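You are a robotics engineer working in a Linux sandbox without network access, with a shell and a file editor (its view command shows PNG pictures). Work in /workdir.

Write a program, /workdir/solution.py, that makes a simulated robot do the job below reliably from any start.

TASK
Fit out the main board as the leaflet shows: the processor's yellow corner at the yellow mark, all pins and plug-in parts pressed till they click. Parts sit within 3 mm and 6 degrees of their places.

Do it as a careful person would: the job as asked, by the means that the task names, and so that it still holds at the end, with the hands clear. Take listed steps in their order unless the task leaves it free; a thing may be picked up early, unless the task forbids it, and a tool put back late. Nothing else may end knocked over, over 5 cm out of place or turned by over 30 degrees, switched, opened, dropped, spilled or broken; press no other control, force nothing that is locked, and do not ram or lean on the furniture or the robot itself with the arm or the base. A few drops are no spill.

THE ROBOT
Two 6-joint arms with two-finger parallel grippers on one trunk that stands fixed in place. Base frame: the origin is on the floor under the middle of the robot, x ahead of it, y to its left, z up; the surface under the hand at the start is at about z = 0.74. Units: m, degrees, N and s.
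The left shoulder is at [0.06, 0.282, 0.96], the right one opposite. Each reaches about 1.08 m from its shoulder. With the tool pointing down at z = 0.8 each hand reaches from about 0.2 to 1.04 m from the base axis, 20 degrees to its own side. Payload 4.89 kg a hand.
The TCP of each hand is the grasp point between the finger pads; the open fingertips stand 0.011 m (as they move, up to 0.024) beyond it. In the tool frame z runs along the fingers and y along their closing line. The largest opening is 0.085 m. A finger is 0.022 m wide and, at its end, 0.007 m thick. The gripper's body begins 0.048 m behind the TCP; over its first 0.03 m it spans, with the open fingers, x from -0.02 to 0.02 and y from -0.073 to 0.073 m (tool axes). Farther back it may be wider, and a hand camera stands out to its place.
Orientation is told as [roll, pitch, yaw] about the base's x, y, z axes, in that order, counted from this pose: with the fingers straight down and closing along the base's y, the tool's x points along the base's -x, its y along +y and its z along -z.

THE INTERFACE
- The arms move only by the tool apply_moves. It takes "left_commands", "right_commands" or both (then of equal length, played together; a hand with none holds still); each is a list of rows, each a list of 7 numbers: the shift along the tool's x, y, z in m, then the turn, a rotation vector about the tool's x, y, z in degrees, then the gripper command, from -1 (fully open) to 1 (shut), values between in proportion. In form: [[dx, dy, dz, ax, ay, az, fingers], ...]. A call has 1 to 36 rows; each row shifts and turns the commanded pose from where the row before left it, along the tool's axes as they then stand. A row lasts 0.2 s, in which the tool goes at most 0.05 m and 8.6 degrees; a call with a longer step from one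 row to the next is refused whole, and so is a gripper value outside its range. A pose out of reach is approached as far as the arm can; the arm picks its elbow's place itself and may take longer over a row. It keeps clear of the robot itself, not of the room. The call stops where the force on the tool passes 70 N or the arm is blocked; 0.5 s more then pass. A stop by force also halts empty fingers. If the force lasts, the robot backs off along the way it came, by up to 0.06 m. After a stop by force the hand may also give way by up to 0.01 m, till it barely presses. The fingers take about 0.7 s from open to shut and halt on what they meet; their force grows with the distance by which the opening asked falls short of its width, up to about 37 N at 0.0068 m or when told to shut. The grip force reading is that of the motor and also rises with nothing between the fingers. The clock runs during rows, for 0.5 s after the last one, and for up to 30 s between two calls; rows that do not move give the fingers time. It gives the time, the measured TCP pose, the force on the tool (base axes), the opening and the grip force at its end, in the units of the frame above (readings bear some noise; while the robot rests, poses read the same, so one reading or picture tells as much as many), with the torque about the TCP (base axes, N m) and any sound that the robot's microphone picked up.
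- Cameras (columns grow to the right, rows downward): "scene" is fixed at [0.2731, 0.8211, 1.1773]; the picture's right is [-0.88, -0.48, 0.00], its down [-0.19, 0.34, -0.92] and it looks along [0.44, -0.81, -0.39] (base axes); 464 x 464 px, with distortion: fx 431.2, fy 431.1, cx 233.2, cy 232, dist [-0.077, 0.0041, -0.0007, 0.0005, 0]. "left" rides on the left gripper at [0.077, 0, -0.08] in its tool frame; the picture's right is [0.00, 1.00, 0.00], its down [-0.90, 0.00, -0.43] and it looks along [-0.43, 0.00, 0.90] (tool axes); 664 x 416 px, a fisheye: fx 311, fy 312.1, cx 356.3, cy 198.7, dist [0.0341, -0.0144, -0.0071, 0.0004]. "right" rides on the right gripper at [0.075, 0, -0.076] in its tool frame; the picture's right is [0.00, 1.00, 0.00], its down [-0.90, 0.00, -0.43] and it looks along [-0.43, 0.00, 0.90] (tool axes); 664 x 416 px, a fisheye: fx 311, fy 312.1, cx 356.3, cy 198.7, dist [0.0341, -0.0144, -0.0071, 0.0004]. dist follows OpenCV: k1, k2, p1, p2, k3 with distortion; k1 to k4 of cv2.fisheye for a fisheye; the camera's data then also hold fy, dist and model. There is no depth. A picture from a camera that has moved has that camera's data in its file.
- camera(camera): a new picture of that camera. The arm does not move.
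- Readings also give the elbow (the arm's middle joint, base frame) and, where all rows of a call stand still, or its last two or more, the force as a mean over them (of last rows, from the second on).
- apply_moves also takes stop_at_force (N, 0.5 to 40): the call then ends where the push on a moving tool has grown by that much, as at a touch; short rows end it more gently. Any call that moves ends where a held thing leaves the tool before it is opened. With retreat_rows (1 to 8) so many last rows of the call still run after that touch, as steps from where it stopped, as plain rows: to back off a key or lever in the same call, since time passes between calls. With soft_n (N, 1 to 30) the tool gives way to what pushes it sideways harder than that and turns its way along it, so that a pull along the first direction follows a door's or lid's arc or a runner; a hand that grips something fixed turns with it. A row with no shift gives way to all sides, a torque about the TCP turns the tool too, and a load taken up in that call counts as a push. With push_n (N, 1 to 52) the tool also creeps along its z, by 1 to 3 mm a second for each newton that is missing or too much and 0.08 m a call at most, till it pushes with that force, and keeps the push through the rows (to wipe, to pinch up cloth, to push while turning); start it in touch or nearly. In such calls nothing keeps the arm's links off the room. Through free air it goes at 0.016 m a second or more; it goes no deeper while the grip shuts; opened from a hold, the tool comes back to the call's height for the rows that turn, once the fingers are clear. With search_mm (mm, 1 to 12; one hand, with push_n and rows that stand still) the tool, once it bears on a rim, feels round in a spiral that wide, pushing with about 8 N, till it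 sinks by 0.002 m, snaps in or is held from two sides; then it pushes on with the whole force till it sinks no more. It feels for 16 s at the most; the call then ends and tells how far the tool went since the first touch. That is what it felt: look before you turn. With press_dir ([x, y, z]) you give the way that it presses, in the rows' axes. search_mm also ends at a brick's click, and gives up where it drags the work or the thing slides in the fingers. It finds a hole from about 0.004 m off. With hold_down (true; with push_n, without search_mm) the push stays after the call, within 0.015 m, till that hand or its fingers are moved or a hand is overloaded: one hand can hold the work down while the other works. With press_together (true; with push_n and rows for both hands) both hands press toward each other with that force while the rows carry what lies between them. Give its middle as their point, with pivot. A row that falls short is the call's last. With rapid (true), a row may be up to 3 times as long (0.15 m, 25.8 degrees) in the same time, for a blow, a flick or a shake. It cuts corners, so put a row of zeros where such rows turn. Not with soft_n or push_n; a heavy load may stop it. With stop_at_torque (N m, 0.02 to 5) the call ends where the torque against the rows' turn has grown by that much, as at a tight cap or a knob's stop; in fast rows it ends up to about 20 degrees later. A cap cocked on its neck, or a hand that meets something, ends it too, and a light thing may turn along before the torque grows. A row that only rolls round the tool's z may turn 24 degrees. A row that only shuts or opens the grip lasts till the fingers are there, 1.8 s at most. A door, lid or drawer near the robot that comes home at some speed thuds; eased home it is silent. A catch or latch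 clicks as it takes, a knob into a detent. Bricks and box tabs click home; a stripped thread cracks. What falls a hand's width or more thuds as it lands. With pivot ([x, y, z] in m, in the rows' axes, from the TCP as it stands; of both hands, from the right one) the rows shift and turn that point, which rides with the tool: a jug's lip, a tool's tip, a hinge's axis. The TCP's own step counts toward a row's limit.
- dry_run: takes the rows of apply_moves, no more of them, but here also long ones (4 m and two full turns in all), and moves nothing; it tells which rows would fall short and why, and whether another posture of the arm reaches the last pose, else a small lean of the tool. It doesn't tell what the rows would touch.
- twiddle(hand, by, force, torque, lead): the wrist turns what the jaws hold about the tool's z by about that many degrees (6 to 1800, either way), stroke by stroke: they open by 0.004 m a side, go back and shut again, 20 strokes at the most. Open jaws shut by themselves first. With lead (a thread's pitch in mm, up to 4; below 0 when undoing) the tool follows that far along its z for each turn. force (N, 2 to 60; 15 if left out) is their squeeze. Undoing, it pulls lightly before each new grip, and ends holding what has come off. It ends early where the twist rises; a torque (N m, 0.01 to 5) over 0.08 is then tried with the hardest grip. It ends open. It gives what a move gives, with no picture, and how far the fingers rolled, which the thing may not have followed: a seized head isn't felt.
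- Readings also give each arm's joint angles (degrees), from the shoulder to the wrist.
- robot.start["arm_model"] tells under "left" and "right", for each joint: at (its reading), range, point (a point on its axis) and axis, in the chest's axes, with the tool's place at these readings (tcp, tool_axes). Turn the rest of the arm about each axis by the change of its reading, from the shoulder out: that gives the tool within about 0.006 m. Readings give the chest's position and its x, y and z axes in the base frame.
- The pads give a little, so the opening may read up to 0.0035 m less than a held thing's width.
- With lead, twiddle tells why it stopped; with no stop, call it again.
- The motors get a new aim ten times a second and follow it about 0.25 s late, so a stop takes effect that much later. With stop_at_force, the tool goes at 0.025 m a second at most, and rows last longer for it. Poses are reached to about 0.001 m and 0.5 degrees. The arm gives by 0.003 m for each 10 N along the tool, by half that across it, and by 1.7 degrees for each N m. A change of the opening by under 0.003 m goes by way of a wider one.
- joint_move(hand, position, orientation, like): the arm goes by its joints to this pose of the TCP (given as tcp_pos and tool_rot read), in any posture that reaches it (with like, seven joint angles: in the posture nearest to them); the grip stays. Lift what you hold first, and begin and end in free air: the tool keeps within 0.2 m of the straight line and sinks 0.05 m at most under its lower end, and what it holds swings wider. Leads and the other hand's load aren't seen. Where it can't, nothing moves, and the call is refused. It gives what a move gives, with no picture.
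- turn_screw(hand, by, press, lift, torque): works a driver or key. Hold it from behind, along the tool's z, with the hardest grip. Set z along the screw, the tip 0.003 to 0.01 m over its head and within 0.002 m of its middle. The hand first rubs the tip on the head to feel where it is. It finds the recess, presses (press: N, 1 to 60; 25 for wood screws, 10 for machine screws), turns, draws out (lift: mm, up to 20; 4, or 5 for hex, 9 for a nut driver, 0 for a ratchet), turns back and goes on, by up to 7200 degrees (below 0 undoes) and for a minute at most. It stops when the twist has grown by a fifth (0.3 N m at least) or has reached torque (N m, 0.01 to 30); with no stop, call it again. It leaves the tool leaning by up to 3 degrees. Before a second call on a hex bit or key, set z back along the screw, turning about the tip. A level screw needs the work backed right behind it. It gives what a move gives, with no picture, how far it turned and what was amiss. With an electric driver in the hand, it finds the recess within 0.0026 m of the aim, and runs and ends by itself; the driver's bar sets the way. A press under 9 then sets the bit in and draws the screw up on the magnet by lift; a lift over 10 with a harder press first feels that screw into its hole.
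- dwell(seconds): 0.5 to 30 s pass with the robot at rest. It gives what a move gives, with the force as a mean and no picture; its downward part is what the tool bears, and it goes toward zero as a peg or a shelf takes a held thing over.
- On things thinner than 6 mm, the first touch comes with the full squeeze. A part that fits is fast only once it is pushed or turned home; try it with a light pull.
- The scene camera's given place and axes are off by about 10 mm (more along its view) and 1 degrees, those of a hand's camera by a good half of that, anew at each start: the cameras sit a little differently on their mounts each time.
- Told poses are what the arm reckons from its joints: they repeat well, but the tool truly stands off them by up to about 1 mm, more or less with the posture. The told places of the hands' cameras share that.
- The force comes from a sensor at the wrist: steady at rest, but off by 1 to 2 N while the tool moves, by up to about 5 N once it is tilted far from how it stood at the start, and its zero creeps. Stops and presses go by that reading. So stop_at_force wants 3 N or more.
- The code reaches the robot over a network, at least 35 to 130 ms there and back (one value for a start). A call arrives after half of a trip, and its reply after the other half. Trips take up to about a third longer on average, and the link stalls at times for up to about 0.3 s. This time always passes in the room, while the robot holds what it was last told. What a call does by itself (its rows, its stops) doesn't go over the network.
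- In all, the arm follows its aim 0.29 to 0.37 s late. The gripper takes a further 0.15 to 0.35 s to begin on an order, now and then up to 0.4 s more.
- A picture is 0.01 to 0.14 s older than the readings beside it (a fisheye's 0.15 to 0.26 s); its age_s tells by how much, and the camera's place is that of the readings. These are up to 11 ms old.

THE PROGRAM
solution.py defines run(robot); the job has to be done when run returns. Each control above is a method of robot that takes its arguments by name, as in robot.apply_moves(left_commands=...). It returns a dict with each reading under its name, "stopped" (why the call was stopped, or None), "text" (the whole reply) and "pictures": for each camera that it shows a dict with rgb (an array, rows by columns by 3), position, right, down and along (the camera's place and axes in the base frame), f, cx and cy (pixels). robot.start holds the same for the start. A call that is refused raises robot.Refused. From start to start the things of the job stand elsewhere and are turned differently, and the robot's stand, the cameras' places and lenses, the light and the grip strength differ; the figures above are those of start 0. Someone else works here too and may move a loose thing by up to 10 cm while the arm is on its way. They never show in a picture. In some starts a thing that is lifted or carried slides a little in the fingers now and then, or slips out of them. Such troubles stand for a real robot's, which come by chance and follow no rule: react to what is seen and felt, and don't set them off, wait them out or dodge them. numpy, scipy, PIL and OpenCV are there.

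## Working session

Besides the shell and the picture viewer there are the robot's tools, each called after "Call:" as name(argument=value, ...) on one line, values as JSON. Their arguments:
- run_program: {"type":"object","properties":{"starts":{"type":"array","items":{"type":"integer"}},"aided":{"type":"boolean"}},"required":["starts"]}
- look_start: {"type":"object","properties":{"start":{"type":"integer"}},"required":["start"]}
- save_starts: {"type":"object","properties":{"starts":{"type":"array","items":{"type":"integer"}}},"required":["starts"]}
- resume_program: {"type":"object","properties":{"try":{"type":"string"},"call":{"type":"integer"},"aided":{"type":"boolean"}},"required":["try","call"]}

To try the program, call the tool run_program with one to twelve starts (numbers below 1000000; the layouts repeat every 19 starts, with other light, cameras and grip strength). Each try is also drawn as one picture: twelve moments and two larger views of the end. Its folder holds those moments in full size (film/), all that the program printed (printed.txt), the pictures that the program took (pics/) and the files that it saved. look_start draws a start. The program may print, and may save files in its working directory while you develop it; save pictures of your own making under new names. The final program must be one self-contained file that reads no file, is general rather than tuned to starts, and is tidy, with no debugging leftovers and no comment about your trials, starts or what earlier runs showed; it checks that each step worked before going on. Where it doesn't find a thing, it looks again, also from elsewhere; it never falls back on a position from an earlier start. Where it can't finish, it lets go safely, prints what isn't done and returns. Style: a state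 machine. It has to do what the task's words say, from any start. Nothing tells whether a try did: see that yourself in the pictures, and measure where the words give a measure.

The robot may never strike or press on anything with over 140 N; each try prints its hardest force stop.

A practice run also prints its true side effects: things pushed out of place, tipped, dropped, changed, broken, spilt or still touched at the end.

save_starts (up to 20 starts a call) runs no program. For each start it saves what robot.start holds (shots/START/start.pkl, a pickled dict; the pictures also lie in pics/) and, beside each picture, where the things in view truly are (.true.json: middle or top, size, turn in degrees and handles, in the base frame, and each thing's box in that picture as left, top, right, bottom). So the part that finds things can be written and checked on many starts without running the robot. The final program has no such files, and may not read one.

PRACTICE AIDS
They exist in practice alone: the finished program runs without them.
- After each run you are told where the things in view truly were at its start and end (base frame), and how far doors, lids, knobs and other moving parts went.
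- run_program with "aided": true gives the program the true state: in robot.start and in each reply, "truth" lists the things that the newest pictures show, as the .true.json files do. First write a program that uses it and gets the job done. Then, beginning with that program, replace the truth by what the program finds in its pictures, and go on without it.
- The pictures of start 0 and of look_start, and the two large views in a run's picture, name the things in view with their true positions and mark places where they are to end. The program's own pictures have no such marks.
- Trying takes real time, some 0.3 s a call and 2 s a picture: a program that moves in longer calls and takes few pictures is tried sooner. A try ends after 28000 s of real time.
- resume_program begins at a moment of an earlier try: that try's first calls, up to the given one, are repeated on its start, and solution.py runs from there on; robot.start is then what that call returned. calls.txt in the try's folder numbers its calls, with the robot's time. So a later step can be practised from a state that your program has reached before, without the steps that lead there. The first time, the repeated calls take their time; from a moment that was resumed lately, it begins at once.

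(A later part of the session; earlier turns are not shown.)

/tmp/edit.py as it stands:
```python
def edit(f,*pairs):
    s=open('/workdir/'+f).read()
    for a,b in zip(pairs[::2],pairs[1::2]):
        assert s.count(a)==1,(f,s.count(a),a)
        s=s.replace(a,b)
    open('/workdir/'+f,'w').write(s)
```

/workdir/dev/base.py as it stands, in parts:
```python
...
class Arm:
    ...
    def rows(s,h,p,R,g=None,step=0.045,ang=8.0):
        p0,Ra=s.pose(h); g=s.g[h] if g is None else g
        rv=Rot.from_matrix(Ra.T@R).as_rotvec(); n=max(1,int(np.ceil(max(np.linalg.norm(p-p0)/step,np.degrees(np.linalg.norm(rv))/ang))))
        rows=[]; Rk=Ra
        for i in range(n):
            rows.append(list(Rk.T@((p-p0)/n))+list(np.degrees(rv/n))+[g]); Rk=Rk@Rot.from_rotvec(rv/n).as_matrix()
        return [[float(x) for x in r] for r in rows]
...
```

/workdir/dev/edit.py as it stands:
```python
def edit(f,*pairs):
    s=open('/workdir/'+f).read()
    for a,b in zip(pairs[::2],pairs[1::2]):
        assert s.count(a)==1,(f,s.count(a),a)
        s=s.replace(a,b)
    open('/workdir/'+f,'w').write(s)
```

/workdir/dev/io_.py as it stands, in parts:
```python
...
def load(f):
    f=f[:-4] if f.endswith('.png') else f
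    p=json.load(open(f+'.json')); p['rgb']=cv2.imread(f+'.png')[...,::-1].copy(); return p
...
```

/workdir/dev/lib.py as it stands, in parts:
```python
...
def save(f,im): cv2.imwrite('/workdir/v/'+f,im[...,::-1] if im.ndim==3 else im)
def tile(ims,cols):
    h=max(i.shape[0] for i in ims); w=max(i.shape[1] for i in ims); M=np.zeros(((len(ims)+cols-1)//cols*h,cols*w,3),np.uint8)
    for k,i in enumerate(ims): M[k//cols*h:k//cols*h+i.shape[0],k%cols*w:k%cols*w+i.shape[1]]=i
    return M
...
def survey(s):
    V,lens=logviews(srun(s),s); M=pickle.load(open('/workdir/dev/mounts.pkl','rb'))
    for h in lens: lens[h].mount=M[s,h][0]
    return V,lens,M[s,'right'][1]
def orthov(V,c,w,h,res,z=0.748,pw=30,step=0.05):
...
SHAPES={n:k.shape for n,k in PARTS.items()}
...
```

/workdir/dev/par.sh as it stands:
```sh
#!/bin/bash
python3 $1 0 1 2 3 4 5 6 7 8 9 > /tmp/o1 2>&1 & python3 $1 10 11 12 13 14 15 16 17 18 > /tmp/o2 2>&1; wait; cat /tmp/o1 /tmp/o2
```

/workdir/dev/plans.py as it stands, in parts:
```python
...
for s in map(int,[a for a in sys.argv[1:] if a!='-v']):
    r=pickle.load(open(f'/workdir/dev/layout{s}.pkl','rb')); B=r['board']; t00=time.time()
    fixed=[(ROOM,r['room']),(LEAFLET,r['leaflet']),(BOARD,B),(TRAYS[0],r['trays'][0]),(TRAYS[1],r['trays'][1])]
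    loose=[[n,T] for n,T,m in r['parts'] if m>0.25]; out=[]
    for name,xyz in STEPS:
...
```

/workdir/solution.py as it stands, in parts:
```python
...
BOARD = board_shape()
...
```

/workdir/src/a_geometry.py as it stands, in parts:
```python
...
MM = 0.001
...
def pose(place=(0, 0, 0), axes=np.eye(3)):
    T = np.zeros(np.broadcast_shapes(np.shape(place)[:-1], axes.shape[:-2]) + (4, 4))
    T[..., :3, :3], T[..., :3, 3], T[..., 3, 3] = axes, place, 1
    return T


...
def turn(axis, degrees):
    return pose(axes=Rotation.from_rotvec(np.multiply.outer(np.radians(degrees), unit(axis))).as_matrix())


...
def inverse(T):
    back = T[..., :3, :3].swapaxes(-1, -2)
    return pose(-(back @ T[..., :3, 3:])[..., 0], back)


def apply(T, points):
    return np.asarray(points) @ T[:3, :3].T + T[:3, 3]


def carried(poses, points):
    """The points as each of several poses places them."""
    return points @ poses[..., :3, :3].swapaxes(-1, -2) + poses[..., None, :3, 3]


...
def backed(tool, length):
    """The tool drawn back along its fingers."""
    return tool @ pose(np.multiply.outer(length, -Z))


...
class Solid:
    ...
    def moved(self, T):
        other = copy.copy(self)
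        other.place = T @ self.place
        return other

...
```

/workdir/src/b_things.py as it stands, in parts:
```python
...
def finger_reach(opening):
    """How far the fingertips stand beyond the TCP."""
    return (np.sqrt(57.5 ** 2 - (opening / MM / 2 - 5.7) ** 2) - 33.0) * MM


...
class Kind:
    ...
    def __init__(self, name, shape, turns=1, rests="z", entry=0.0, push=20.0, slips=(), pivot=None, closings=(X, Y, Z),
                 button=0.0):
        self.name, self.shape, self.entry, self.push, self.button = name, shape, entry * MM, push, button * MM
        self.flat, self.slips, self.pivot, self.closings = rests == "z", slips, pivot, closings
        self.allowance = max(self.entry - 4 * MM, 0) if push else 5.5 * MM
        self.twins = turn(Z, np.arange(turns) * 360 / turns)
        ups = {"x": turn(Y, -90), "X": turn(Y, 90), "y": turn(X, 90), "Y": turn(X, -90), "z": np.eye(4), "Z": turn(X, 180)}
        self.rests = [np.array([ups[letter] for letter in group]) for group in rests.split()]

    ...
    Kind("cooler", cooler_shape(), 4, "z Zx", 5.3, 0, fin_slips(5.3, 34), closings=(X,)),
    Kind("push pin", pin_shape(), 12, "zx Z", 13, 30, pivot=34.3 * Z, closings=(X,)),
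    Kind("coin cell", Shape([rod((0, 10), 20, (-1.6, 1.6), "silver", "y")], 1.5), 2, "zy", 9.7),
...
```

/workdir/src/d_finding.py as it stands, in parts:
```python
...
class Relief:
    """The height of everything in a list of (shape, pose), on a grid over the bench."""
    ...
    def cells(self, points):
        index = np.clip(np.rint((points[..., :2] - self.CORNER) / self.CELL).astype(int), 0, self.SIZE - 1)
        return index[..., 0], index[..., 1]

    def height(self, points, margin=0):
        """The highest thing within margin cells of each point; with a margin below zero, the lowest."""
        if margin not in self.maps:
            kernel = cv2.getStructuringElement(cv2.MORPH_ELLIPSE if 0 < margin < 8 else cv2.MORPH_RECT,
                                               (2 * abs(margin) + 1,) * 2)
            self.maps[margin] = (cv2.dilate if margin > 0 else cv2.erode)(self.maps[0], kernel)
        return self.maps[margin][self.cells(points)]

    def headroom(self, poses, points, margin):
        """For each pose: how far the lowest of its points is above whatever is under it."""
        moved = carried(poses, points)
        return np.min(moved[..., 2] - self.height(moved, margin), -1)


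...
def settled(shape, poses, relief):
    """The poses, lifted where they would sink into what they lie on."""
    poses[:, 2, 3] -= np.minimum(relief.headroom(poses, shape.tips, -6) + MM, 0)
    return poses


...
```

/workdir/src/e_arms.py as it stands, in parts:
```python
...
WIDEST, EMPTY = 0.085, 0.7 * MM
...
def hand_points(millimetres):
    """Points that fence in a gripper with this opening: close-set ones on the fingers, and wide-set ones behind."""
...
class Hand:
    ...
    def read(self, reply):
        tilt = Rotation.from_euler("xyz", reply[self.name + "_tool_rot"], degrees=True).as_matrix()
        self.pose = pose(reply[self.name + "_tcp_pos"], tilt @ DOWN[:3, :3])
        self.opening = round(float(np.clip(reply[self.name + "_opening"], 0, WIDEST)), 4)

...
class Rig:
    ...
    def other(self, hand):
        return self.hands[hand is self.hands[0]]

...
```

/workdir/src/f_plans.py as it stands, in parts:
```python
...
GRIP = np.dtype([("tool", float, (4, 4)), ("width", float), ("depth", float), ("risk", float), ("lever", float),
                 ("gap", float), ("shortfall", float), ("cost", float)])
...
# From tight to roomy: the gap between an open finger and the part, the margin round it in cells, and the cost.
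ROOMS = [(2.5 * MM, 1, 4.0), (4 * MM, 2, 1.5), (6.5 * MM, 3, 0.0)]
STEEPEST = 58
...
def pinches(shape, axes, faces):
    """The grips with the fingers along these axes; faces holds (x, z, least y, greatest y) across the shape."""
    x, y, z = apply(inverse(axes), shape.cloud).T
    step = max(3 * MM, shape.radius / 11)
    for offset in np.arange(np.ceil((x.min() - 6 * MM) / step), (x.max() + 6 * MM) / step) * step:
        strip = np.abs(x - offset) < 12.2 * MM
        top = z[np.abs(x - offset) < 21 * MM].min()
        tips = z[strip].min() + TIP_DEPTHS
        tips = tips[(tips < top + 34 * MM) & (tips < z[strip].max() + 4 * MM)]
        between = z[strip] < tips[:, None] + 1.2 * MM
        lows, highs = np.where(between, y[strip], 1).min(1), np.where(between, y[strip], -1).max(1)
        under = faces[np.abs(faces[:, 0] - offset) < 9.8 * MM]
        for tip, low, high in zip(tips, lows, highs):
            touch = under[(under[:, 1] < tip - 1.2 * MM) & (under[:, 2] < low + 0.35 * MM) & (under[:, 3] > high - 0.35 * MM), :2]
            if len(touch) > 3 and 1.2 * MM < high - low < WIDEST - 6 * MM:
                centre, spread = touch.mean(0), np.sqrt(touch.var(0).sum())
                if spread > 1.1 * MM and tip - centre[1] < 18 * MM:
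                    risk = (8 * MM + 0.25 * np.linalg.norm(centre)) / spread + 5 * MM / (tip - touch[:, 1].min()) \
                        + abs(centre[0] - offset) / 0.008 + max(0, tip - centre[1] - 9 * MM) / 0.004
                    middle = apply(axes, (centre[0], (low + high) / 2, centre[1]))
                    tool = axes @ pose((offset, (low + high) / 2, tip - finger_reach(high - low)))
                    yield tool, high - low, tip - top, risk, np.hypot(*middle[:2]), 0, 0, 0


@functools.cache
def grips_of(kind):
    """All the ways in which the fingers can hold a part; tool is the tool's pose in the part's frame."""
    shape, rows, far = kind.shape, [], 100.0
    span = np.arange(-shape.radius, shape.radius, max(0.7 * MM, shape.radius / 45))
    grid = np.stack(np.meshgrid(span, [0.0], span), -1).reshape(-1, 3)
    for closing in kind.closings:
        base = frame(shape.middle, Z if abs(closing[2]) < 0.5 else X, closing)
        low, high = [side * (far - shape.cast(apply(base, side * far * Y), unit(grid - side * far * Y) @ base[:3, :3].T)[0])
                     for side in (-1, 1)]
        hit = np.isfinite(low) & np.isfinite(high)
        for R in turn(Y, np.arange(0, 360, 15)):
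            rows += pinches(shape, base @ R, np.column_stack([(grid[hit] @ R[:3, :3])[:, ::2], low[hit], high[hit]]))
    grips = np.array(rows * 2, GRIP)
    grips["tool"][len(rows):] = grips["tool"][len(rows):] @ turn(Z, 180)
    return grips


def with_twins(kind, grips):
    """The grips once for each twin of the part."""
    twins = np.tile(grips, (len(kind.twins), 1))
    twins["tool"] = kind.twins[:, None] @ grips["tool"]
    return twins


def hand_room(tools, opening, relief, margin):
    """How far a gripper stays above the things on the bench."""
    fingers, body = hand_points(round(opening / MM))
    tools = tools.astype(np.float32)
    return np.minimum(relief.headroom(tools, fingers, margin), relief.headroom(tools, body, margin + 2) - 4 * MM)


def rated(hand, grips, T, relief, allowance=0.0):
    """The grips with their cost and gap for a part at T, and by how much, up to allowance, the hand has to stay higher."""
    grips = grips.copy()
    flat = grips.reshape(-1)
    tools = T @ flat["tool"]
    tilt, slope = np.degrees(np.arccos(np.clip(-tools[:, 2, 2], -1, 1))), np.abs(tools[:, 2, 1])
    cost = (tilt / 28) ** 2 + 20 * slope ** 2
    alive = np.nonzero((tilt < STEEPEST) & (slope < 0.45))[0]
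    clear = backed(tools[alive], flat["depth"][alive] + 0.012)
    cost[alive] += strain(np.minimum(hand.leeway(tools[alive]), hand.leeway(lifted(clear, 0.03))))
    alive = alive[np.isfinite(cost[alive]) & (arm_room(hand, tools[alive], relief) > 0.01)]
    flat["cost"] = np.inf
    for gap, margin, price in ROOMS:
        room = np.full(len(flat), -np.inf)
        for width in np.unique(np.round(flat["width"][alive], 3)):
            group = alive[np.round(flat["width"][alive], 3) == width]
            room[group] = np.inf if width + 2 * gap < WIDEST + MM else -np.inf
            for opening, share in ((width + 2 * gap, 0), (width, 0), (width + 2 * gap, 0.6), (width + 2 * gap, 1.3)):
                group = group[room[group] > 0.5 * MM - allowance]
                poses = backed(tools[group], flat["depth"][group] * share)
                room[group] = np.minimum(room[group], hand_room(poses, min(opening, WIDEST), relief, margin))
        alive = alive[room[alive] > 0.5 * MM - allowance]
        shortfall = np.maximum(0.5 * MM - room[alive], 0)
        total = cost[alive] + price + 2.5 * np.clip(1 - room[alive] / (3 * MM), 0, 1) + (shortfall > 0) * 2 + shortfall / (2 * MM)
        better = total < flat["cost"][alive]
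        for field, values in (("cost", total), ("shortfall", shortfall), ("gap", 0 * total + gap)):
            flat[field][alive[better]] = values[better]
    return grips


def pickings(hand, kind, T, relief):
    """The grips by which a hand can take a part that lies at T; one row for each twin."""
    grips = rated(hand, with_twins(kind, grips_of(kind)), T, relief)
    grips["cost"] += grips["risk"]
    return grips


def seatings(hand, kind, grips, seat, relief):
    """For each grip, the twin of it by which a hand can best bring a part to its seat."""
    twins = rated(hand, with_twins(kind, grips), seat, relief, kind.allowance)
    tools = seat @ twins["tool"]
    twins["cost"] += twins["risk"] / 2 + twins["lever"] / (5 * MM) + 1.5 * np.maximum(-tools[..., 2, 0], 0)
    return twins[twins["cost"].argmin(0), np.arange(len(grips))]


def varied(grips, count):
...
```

View /workdir/v/a.png

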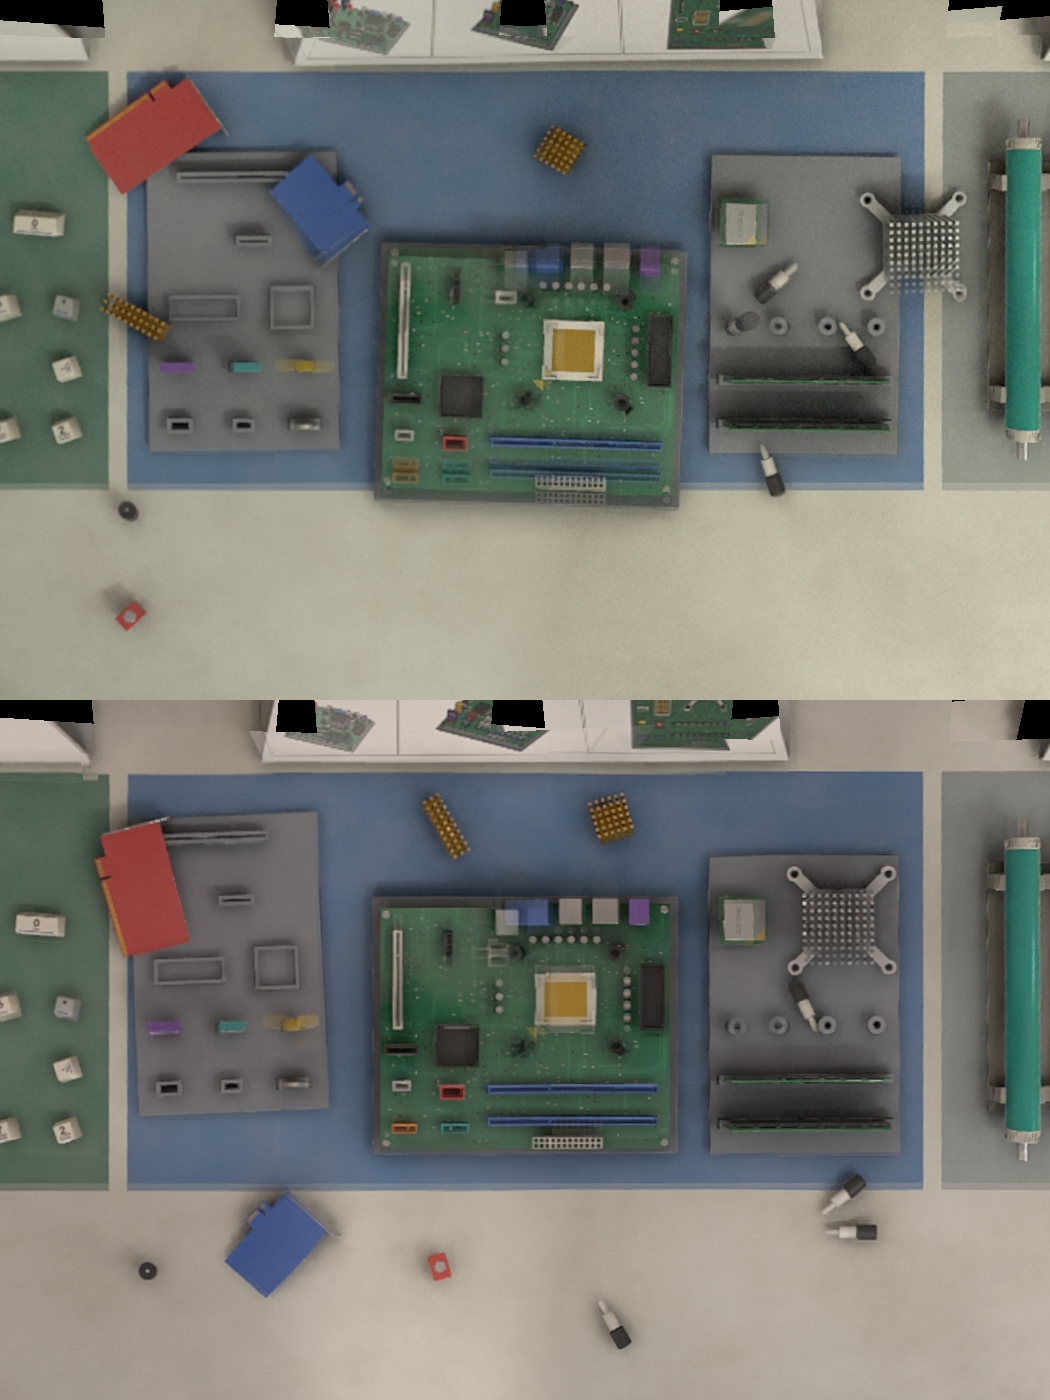

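```bash
cd /workdir && cat > /tmp/t.py <<'E'
exec(open('/workdir/dev/lib.py').read())
for n,k in PARTS.items():
    t=time.time(); g=grips_of(k); print(n,len(g),len(k.twins),'%.1fs'%(time.time()-t),np.unique(np.round(g['width']*1e3)))
E
python3 /tmp/t.py; python3 -m cProfile -s tottime dev/plans.py -v 1 | head -60 | cut -c1-190
```

```text
sound card 8918 1 0.3s [ 2.  3.  7. 14. 16. 17. 18. 36. 52. 56.]
network card 10556 1 0.3s [ 2.  3.  7. 14. 16. 17. 18. 20. 47. 51. 52. 56. 75.]
memory card 8380 1 0.3s [ 1.  3.  4. 29. 31.]
processor 5604 1 0.2s [37.]
boot stick 10696 2 0.3s [ 3.  8.  9. 16. 40.]
disk module 12478 1 0.4s [ 2.  6. 14. 24. 33. 40.]
security module 10004 1 0.3s [ 2.  6. 20. 28.]
narrow heat sink 19226 2 0.7s [14. 22. 50.]
square heat sink 12908 4 0.4s [20. 28.]
switch 8018 2 0.2s [ 5. 13. 14. 20.]
cooler 2490 4 0.2s [50.]
push pin 2572 12 0.1s [ 4.  9. 13.]
coin cell 5810 2 0.2s [ 3. 20.]
buzzer 11426 2 0.4s [ 4. 10. 13. 14.]
   processor l 12.0 [w37 tip(0,-4,-3) t13 g6.5 s0.0 c2.8] -> [w37 tip(0,-4,-3) t15 g6.5 s5.3 c9.2] 1.5s
   cooler r 2.7 [w50 tip(0,0,18) t5 g6.5 s0.0 c1.8] -> [w50 tip(0,0,18) t0 g6.5 s0.0 c0.9] 8.7s
   push pin l 4.5 [w13 tip(-0,0,26) t0 g6.5 s0.0 c3.0] -> [w13 tip(-0,-0,26) t0 g6.5 s0.0 c1.5] 15.3s
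   push pin l 14.8 [w9 tip(-1,-1,12) t6 g6.5 s0.0 c6.1] HO [w13 tip(3,1,31) t0 g6.5 s0.0 c2.7] room 8.0 5.9s
   push pin l 17.9 [w9 tip(-1,0,11) t22 g6.5 s0.0 c8.5] HO [w13 tip(-9,0,33) t15 g6.5 s0.0 c2.9] room 7.3 4.7s
   push pin NOPLAN pick inf seat 1.5 3.7s
   narrow heat sink l 3.0 [w14 tip(0,0,9) t9 g6.5 s0.0 c2.1] -> [w14 tip(-0,-0,9) t0 g6.5 s0.0 c0.9] 4.5s
   square heat sink l 3.0 [w28 tip(0,-0,10) t1 g6.5 s0.0 c2.0] -> [w28 tip(-0,0,10) t0 g6.5 s0.0 c1.0] 6.1s
   switch r 3.7 [w20 tip(0,-0,11) t3 g6.5 s0.0 c2.4] -> [w20 tip(0,-0,11) t0 g6.5 s0.0 c1.2] 4.6s
   buzzer l 7.4 [w14 tip(8,4,11) t2 g6.5 s0.0 c4.9] -> [w14 tip(-8,-4,11) t0 g6.5 s0.0 c2.5] 6.0s
   coin cell l 4.9 [w3 tip(-0,0,14) t1 g6.5 s0.0 c3.3] -> [w3 tip(0,-0,14) t0 g6.5 s0.0 c1.6] 2.1s
   disk module l 2.9 [w6 tip(-0,-0,24) t1 g6.5 s0.0 c1.9] -> [w6 tip(-0,-0,24) t0 g6.5 s0.0 c1.0] 4.5s
   boot stick r 3.8 [w16 tip(0,0,20) t1 g6.5 s0.0 c2.5] -> [w16 tip(-0,-0,20) t0 g6.5 s0.0 c1.3] 7.0s
   security module l 5.5 [w6 tip(-0,-0,20) t1 g6.5 s0.0 c2.5] -> [w6 tip(-0,-0,20) t0 g4.0 s0.0 c3.1] 2.2s
   memory card l 2.3 [w3 tip(0,-0,12) t1 g6.5 s0.0 c1.6] -> [w3 tip(0,-0,12) t0 g6.5 s0.0 c0.8] 3.9s
   memory card l 6.3 [w3 tip(0,-0,12) t1 g6.5 s0.0 c1.6] -> [w3 tip(0,-0,12) t0 g2.5 s0.0 c4.8] 2.0s
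   sound card l 12.6 [w56 tip(4,32,28) t7 g6.5 s0.0 c4.8] HO [w2 tip(0,-2,45) t0 g6.5 s0.0 c1.8] room 8.0 2.5s
   network card l 12.4 [w47 tip(2,-30,32) t10 g6.5 s0.0 c4.8] HO [w2 tip(0,2,45) t0 g6.5 s0.0 c1.6] room 8.0 3.3s
1 89s 
         7869391 function calls (7854710 primitive calls) in 89.309 seconds

   Ordered by: internal time

   ncalls  tottime  percall  cumtime  percall filename:lineno(function)
    25697   26.236    0.001   45.344    0.002 d_finding.py:30(cells)
     5683   16.540    0.003   16.548    0.003 a_geometry.py:62(carried)
    28701   15.956    0.001   16.012    0.001 _methods.py:98(_clip)
     5019    8.988    0.002   54.505    0.011 d_finding.py:34(height)
   556892    4.623    0.000    4.623    0.000 {method 'reduce' of 'numpy.ufunc' objects}
    47458    3.042    0.000    3.042    0.000 {method 'astype' of 'numpy.ndarray' objects}
     4848    1.992    0.000   73.604    0.015 d_finding.py:42(headroom)
    65455    1.977    0.000    5.155    0.000 f_plans.py:100(pinches)
      591    1.060    0.002    3.461    0.006 a_geometry.py:272(clearance)
    10339    0.588    0.000    0.953    0.000 d_finding.py:19(raise_to)
    71957    0.543    0.000    1.072    0.000 _methods.py:150(_var)
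       99    0.373    0.004   77.147    0.779 f_plans.py:156(rated)
      158    0.358    0.002    0.358    0.002 {dilate}
    76480    0.259    0.000    0.643    0.000 a_geometry.py:32(pose)
    91345    0.254    0.000    0.286    0.000 a_geometry.py:58(apply)
     2424    0.230    0.000   75.140    0.031 f_plans.py:149(hand_room)
    86075    0.203    0.000    0.437    0.000 _linalg.py:2623(norm)
      215    0.191    0.001    0.391    0.002 e_arms.py:68(posture)
    73796    0.180    0.000    0.509    0.000 _methods.py:117(_mean)
      501    0.166    0.000    0.413    0.001 e_arms.py:50(joints)
   145753    0.149    0.000    0.190    0.000 _methods.py:75(_count_reduce_items)
       26    0.146    0.006    0.487    0.019 f_plans.py:201(varied)
     2463    0.142    0.000    0.230    0.000 a_geometry.py:77(angle_between)
     9755    0.138    0.000    0.146    0.000 shape_base.py:380(stack)
     2635    0.137    0.000    0.310    0.000 a_geometry.py:94(backed)
     3464    0.132    0.000    0.463    0.000 a_geometry.py:150(rim)
    47250    0.129    0.000    0.177    0.000 _shape_base_impl.py:628(column_stack)
    80729    0.121    0.000    0.121    0.000 {built-in method numpy.array}
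      112    0.113    0.001    0.144    0.001 f_plans.py:142(with_twins)
     6381    0.108    0.000    0.310    0.000 numeric.py:1556(cross)
    14115    0.107    0.000    0.151    0.000 numeric.py:1219(roll)
     1935    0.105    0.000    0.105    0.000 {method 'argsort' of 'numpy.ndarray' objects}
   308144    0.097    0.000    0.097    0.000 {built-in method numpy.asarray}
    76771    0.091    0.000    0.100    0.000 _stride_tricks_impl.py:413(_broadcast_shape)
    53327    0.090    0.000    0.141    0.000 numeric.py:1420(normalize_axis_tuple)
       76    0.088    0.001    0.170    0.002 a_geometry.py:281(cast)
```

```bash
cd /workdir && cat > /tmp/e.py <<'E'
exec(open('/workdir/dev/edit.py').read())
edit('src/d_finding.py',
'''    def height(self, points, margin=0):
        """The highest thing within margin cells of each point; with a margin below zero, the lowest."""
        if margin not in self.maps:
''','''    def widened(self, margin):
        """The highest thing within margin cells of each cell; with a margin below zero, the lowest."""
        if margin not in self.maps:
''',
'''        return self.maps[margin][self.cells(points)]
''','''        return self.maps[margin]

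    def height(self, points, margin=0):
        return self.widened(margin)[self.cells(points)]
''',
'''        moved = carried(poses, points)
        return np.min(moved[..., 2] - self.height(moved, margin), -1)
''','''        rows = poses[:, :3].astype(np.float32)
        rows[:, :2, 3] -= self.CORNER
        rows[:, :2] /= self.CELL
        columns = np.vstack([points.T, np.ones(len(points))]).astype(np.float32)
        room, chunk = np.zeros(len(poses)), 30000 // len(points) + 1
        for first in range(0, len(poses), chunk):
            i, j, z = rows[first:first + chunk].transpose(1, 0, 2) @ columns
            under = cv2.remap(self.widened(margin), j, i, cv2.INTER_NEAREST, borderMode=cv2.BORDER_REPLICATE)
            room[first:first + chunk] = np.min(z - under, 1)
        return room
''')
edit('src/f_plans.py',
'''def hand_room(tools, opening, relief, margin):
    """How far a gripper stays above the things on the bench."""
    fingers, body = hand_points(round(opening / MM))
    tools = tools.astype(np.float32)
    return np.minimum(relief.headroom(tools, fingers, margin), relief.headroom(tools, body, margin + 2) - 4 * MM)
''','''def hand_room(tools, opening, relief, margin, sparse=1):
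    """How far a gripper stays above the things on the bench."""
    fingers, body = [points[::sparse] for points in hand_points(round(opening / MM))]
    return np.minimum(relief.headroom(tools, fingers, margin), relief.headroom(tools, body, margin + 2) - 4 * MM)
''',
'''    cost = (tilt / 28) ** 2 + 20 * slope ** 2
''','''    cost = (tilt / 28) ** 2 + 20 * slope ** 2 + np.maximum(-hand.side * tools[:, 1, 3], 0) / 0.1
''',
'''            for opening, share in ((width + 2 * gap, 0), (width, 0), (width + 2 * gap, 0.6), (width + 2 * gap, 1.3)):
                group = group[room[group] > 0.5 * MM - allowance]
                poses = backed(tools[group], flat["depth"][group] * share)
                room[group] = np.minimum(room[group], hand_room(poses, min(opening, WIDEST), relief, margin))
''','''            for spread, share, sparse in ((1, 0, 12), (1, 0, 1), (0, 0, 3), (1, 0.6, 3), (1, 1.3, 3)):
                group = group[room[group] > 0.5 * MM - allowance]
                poses, opening = backed(tools[group], flat["depth"][group] * share), min(width + 2 * gap * spread, WIDEST)
                room[group] = np.minimum(room[group], hand_room(poses, opening, relief, margin, sparse))
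''',
'''    grips = rated(hand, with_twins(kind, grips_of(kind)), T, relief)
''','''    grips = rated(hand, with_twins(kind, grips_of(kind)), T, relief, 1.5 * MM)
''',
'''    twins["cost"] += twins["risk"] / 2 + twins["lever"] / (5 * MM) + 1.5 * np.maximum(-tools[..., 2, 0], 0)
''','''    twins["cost"] += twins["risk"] / 2 + twins["lever"] / (5 * MM) + 1.5 * np.maximum(-tools[..., 2, 0], 0)
    if not kind.push:
        twins["cost"] += np.linalg.norm(twins["tool"][..., :2, 3], axis=-1) / MM + 100 * (1 + tools[..., 2, 2])
''')
E
python3 /tmp/e.py; python3 -m cProfile -s tottime dev/plans.py -v 1 | head -36 | cut -c1-190
```

```text
   processor r 12.1 [w37 tip(0,-0,-1) t2 g6.5 s0.0 c3.8] -> [w37 tip(0,-0,-1) t0 g6.5 s3.6 c8.3] 0.5s
   cooler r 2.7 [w50 tip(0,0,18) t5 g6.5 s0.0 c1.8] -> [w50 tip(0,0,18) t0 g6.5 s0.0 c0.9] 0.8s
   push pin r 4.9 [w13 tip(-0,0,26) t0 g6.5 s0.0 c3.0] -> [w13 tip(0,0,26) t0 g6.5 s0.0 c1.9] 2.8s
   push pin r 15.2 [w4 tip(-2,-1,0) t6 g6.5 s0.0 c7.3] HO [w13 tip(-0,0,26) t0 g6.5 s0.0 c1.9] room 8.0 2.1s
   push pin r 18.5 [w9 tip(-1,0,11) t22u g6.5 s0.0 c8.5] HO [w13 tip(-9,0,29) t0 g6.5 s0.0 c2.9] room 6.3 1.5s
   push pin NOPLAN pick inf seat 1.5 0.4s
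   narrow heat sink l 3.7 [w14 tip(0,0,9) t9 g6.5 s0.0 c2.1] -> [w14 tip(-0,-0,9) t0 g6.5 s0.0 c1.6] 1.3s
   square heat sink l 3.0 [w28 tip(0,-0,10) t1 g6.5 s0.0 c2.0] -> [w28 tip(-0,0,10) t0 g6.5 s0.0 c1.0] 1.1s
   switch l 4.8 [w20 tip(-0,-0,11) t15 g6.5 s0.0 c3.2] -> [w20 tip(-0,-0,11) t15 g6.5 s0.0 c1.6] 0.6s
   buzzer l 7.4 [w14 tip(8,4,11) t2 g6.5 s0.0 c4.9] -> [w14 tip(-8,-4,11) t0 g6.5 s0.0 c2.5] 0.9s
   coin cell l 4.9 [w3 tip(-0,0,14) t1 g6.5 s0.0 c3.3] -> [w3 tip(0,-0,14) t0 g6.5 s0.0 c1.6] 0.5s
   disk module l 2.9 [w6 tip(-0,-0,24) t1 g6.5 s0.0 c1.9] -> [w6 tip(-0,-0,24) t0 g6.5 s0.0 c1.0] 1.0s
   boot stick l 3.8 [w16 tip(0,0,20) t1 g6.5 s0.0 c2.5] -> [w16 tip(0,0,20) t0 g6.5 s0.0 c1.3] 1.0s
   security module l 5.5 [w6 tip(-0,-0,20) t1 g6.5 s0.0 c2.5] -> [w6 tip(-0,-0,20) t0 g4.0 s0.0 c3.1] 0.7s
   memory card r 2.3 [w3 tip(0,-0,12) t1 g6.5 s0.0 c1.6] -> [w3 tip(0,-0,12) t0 g6.5 s0.0 c0.8] 0.8s
   memory card r 6.4 [w3 tip(0,-0,12) t1 g6.5 s0.0 c1.6] -> [w3 tip(0,-0,12) t0 g2.5 s0.0 c4.8] 0.2s
   sound card l 13.5 [w56 tip(4,32,28) t7 g6.5 s0.0 c4.4] HO [w2 tip(0,-2,45) t0 g6.5 s0.0 c3.1] room 8.0 1.1s
   network card l 13.4 [w47 tip(2,-30,32) t10 g6.5 s0.0 c4.8] HO [w2 tip(0,2,45) t0 g6.5 s0.0 c2.6] room 8.0 1.6s
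1 19s 
         8290475 function calls (8275794 primitive calls) in 19.381 seconds

   Ordered by: internal time

   ncalls  tottime  percall  cumtime  percall filename:lineno(function)
   599069    4.527    0.000    4.527    0.000 {method 'reduce' of 'numpy.ufunc' objects}
    65455    1.973    0.000    5.204    0.000 f_plans.py:100(pinches)
    46494    1.433    0.000    1.433    0.000 {remap}
      608    1.198    0.002    3.950    0.006 a_geometry.py:272(clearance)
     6086    1.194    0.000    3.609    0.001 d_finding.py:45(headroom)
    10339    0.598    0.000    0.967    0.000 d_finding.py:19(raise_to)
    71957    0.554    0.000    1.104    0.000 _methods.py:150(_var)
      158    0.366    0.002    0.366    0.002 {dilate}
       99    0.298    0.003    6.683    0.068 f_plans.py:155(rated)
    77096    0.258    0.000    0.619    0.000 a_geometry.py:32(pose)
    91345    0.250    0.000    0.281    0.000 a_geometry.py:58(apply)
       26    0.220    0.008    0.582    0.022 f_plans.py:202(varied)
```

```bash
cd /workdir && dev/par.sh dev/plans.py | sed 's/push pin/pin/g; s/processor 1[0-9]; //; s/ card//g'
```

```text
0 16s pin 14H; pin 15H; pin 14H; pin 16H; sound 11H; network 16H
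1 11s pin 15H; pin 19H; pin NOPLAN pick inf seat 1.5; sound 14H; network 13H
2 15s pin 16H; pin 21H; pin 24H; pin 25H; sound 19H; network 17H
3 12s pin 16H; pin 20H; pin 23H; pin NOPLAN pick 14.5 seat 1.5; sound 14H; network NOPLAN pick inf seat 1.6
4 13s pin 15H; pin 15H; pin 16H; pin 20H; sound 12H; network 16H
5 17s pin 17H; pin 20H; pin 15H; pin 28H; sound 15H; network 15H
6 13s pin 16H; pin 16H; pin 17H; pin 20H; switch 14H; sound 16H; network 13H
7 12s pin 15H; pin 18H; pin 19H; pin 20H; sound 13H; network 15H
8 16s pin 15H; pin 18H; pin 21H; pin 25H; sound NOPLAN pick inf seat 1.8; network 14H
9 9s pin 15H; pin 17H; pin 26; pin NOPLAN pick inf seat 1.5; switch MISSING; sound 14H; network 12H
10 20s pin 15H; pin 15H; pin 16H; sound 21H; network 14H
11 14s pin 15H; pin 15; pin 19H; sound 13H; network 13H
12 10s pin 14H; pin 17H; pin 19H; pin 22H; sound 14H; network 18H
13 13s pin 15H; pin 16H; pin 17H; pin 16H; sound 12H; network 14H
14 17s pin 16; pin 22H; pin 25H; sound 17H; network 14H
15 11s pin 14H; pin 19H; pin 20H; pin NOPLAN pick inf seat 1.5; sound 13H; network 13H
16 12s pin 15H; pin 16H; pin 18H; pin 28H; buzzer 28H; sound 12H; network 14H
17 16s pin 16H; pin 16; pin 21H; pin 43H; sound 15H; network 19H
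18 12s pin 15H; pin 19H; pin 19H; pin 28H; sound 13H
```

```bash
cd /workdir && cat > /tmp/t.py <<'E'
exec(open('/workdir/dev/lib.py').read())
ims=[]
for s,i in ((1,1),(3,1),(9,1),(15,1),(17,1),(16,1),(3,0),(8,0),(16,0)):
    V,lens,B=survey(s); r=pickle.load(open(f'/workdir/dev/layout{s}.pkl','rb'))
    im=orthov(V[:12],r['trays'][i][:2,3],0.26,0.32,0.0007,step=0).copy(); cv2.putText(im,str(s),(3,16),0,0.6,(255,255,0),2); ims.append(im)
save('a.png',tile(ims,3))
E
python3 /tmp/t.py
```

```text
(no output)
```

View /workdir/v/a.png

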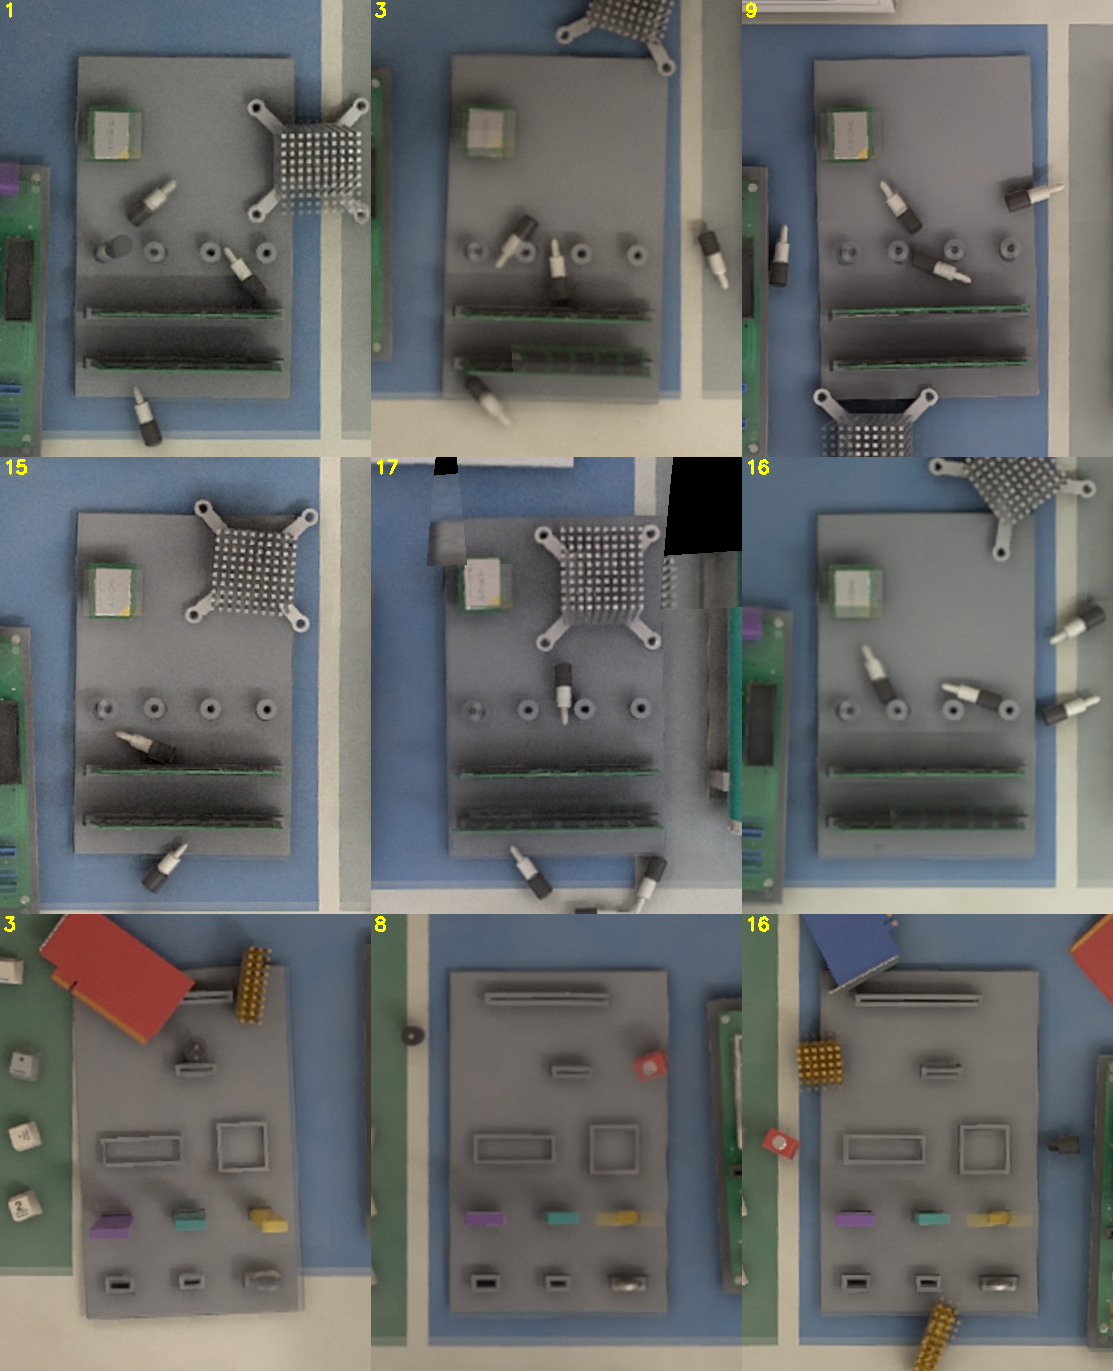

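```bash
cd /workdir && cat > /tmp/t.py <<'E'
exec(open('/workdir/dev/lib.py').read())
ims=[]
for s,n in ((3,'network card'),(8,'sound card'),(10,'sound card')):
    V,lens,B=survey(s); r=pickle.load(open(f'/workdir/dev/layout{s}.pkl','rb')); T=[p[1] for p in r['parts'] if p[0]==n][0]; c=apply(T,SHAPES[n].middle)
    print(s,c,T[2,:3],apply(T,SHAPES[n].corners)[:,2].min())
    im=orthov(V[:12],c[:2],0.24,0.24,0.0007,step=0).copy(); cv2.putText(im,str(s),(3,16),0,0.6,(255,255,0),2); ims.append(im)
    fixed=[(ROOM,r['room']),(LEAFLET,r['leaflet']),(BOARD,B),(TRAYS[0],r['trays'][0]),(TRAYS[1],r['trays'][1])]+[(SHAPES[n],T)]
    rel=Relief(fixed); u,v=np.meshgrid((np.arange(342)+.5)*.0007-.12,.12-(np.arange(342)+.5)*.0007); h=rel.height(np.dstack([c[0]+v,c[1]-u]))
    ims.append(np.dstack([np.clip((h-0.74)*8000,0,255).astype(np.uint8)]*3))
save('a.png',tile(ims[::2]+ims[1::2],3))
E
python3 /tmp/t.py
```

```text
3 [0.8  0.3  0.74] [-0.98  0.21  0.02] 0.7335387296759203
8 [ 0.85 -0.01  0.74] [-0.99  0.16  0.01] 0.7323328301432466
10 [0.85 0.28 0.74] [-0.98  0.14 -0.11] 0.736541121571686
```

View /workdir/v/a.png

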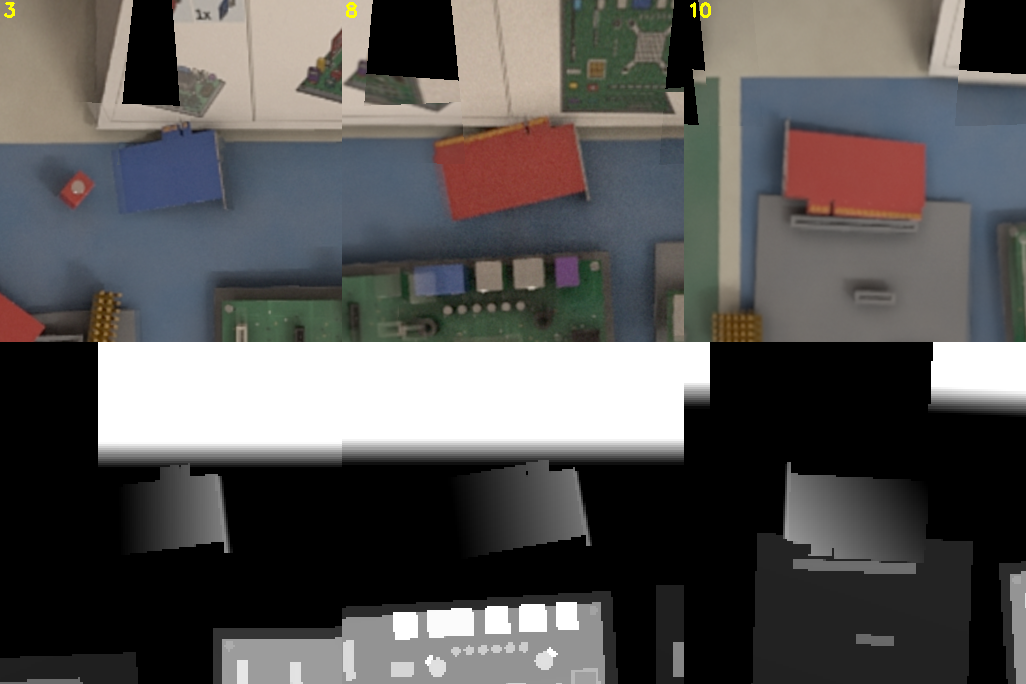

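```bash
cd /workdir && cat > /tmp/e.py <<'E'
exec(open('/workdir/dev/edit.py').read())
edit('src/f_plans.py',
'ROOMS = [(2.5 * MM, 1, 4.0),','ROOMS = [(1.6 * MM, 0, 8.0), (2.5 * MM, 1, 4.0),',
'spread > 1.1 * MM','spread > 0.8 * MM',
'''    grips = np.array(rows * 2, GRIP)
    grips["tool"][len(rows):] = grips["tool"][len(rows):] @ turn(Z, 180)
    return grips
''','''    grips = np.array(rows, GRIP)
    by_edges = grips[(grips["width"] > 0.04) & (np.abs(grips["tool"][:, 0, 2]) > 0.9) & kind.card]
    grips = np.concatenate([grips, rolled(by_edges, 1), rolled(by_edges, -1)])
    turned = grips.copy()
    turned["tool"] = grips["tool"] @ turn(Z, 180)
    return np.concatenate([grips, turned])
''',
'''@functools.cache
def grips_of''','''def rolled(grips, side):
    """The grips with the hand leaning over, so that one finger reaches deeper than the other."""
    tips = pose(np.outer(side * grips["width"] / 2, Y) + np.outer(finger_reach(grips["width"]), Z))
    grips = grips.copy()
    grips["tool"] = grips["tool"] @ tips @ turn(X, -10 * side) @ inverse(tips)
    grips["risk"] += 3
    return grips


@functools.cache
def grips_of''')
edit('src/b_things.py','pivot=34.3 * Z, closings=(X,))','pivot=34.3 * Z, closings=(X, Z))',
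'''        self.allowance =''','''        self.card = name.endswith("card")
        self.allowance =''')
edit('dev/plans.py',"    loose=[[n,T] for n,T,m in r['parts'] if m>0.25]; out=[]","    r0=Relief(fixed); loose=[[n,settled(SHAPES[n],T[None],r0)[0] if 'card' in n and 'mem' not in n else T] for n,T,m in r['parts'] if m>0.25]; out=[]")
E
python3 /tmp/e.py; dev/par.sh dev/plans.py | sed 's/push pin/pin/g; s/processor 1[0-9]; //; s/ card//g'
```

```text
0 24s pin 14H; pin 15H; pin 14H; pin 16H; sound 11H; network 11H
1 18s pin 15H; pin 19H; pin 32H; sound 13H; network 13H
2 22s pin 16H; pin 21H; pin 24H; pin 25H; sound 17H; network 15H
3 20s pin 16H; pin 20H; pin 23H; pin 28H; sound 14H; network 18H
4 21s pin 15H; pin 15H; pin 16H; pin 20H; sound 12H; network 15H
5 24s pin 17H; pin 20H; pin 15H; pin 28H; sound 15H; network 14H
6 16s pin 16H; pin 16H; pin 17H; pin 20H; switch 14H; sound 15H; network 12H
7 14s pin 15H; pin 18H; pin 19H; pin 20H; sound 13H; network 13H
8 16s pin 15H; pin 18H; pin 21H; pin 25H; sound 27H; network 13H
9 14s pin 15H; pin 17H; pin 24H; pin 29H; switch MISSING; sound 13H; network 12H
10 27s pin 15H; pin 15H; pin 16H; sound 17H; network 14H
11 19s pin 15H; pin 15; pin 19H; sound 13H; network 13H
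12 17s pin 14H; pin 17H; pin 19H; pin 22H; sound 14H; network 17H
13 20s pin 15H; pin 16H; pin 17H; pin 16H; sound 11H; network 13H
14 23s pin 16; pin 22H; pin 25H; sound 14H; network 13H
15 17s pin 14H; pin 19H; pin 20H; pin 31H; sound 13H; network 13H
16 17s pin 15H; pin 16H; pin 18H; pin 26H; buzzer 28H; sound 12H; network 13H
17 21s pin 16H; pin 16; pin 21H; pin NOPLAN pick 7.0 seat 1.5; sound 15H; network 19H
18 13s pin 15H; pin 19H; pin 19H; pin 25H; sound 13H
```

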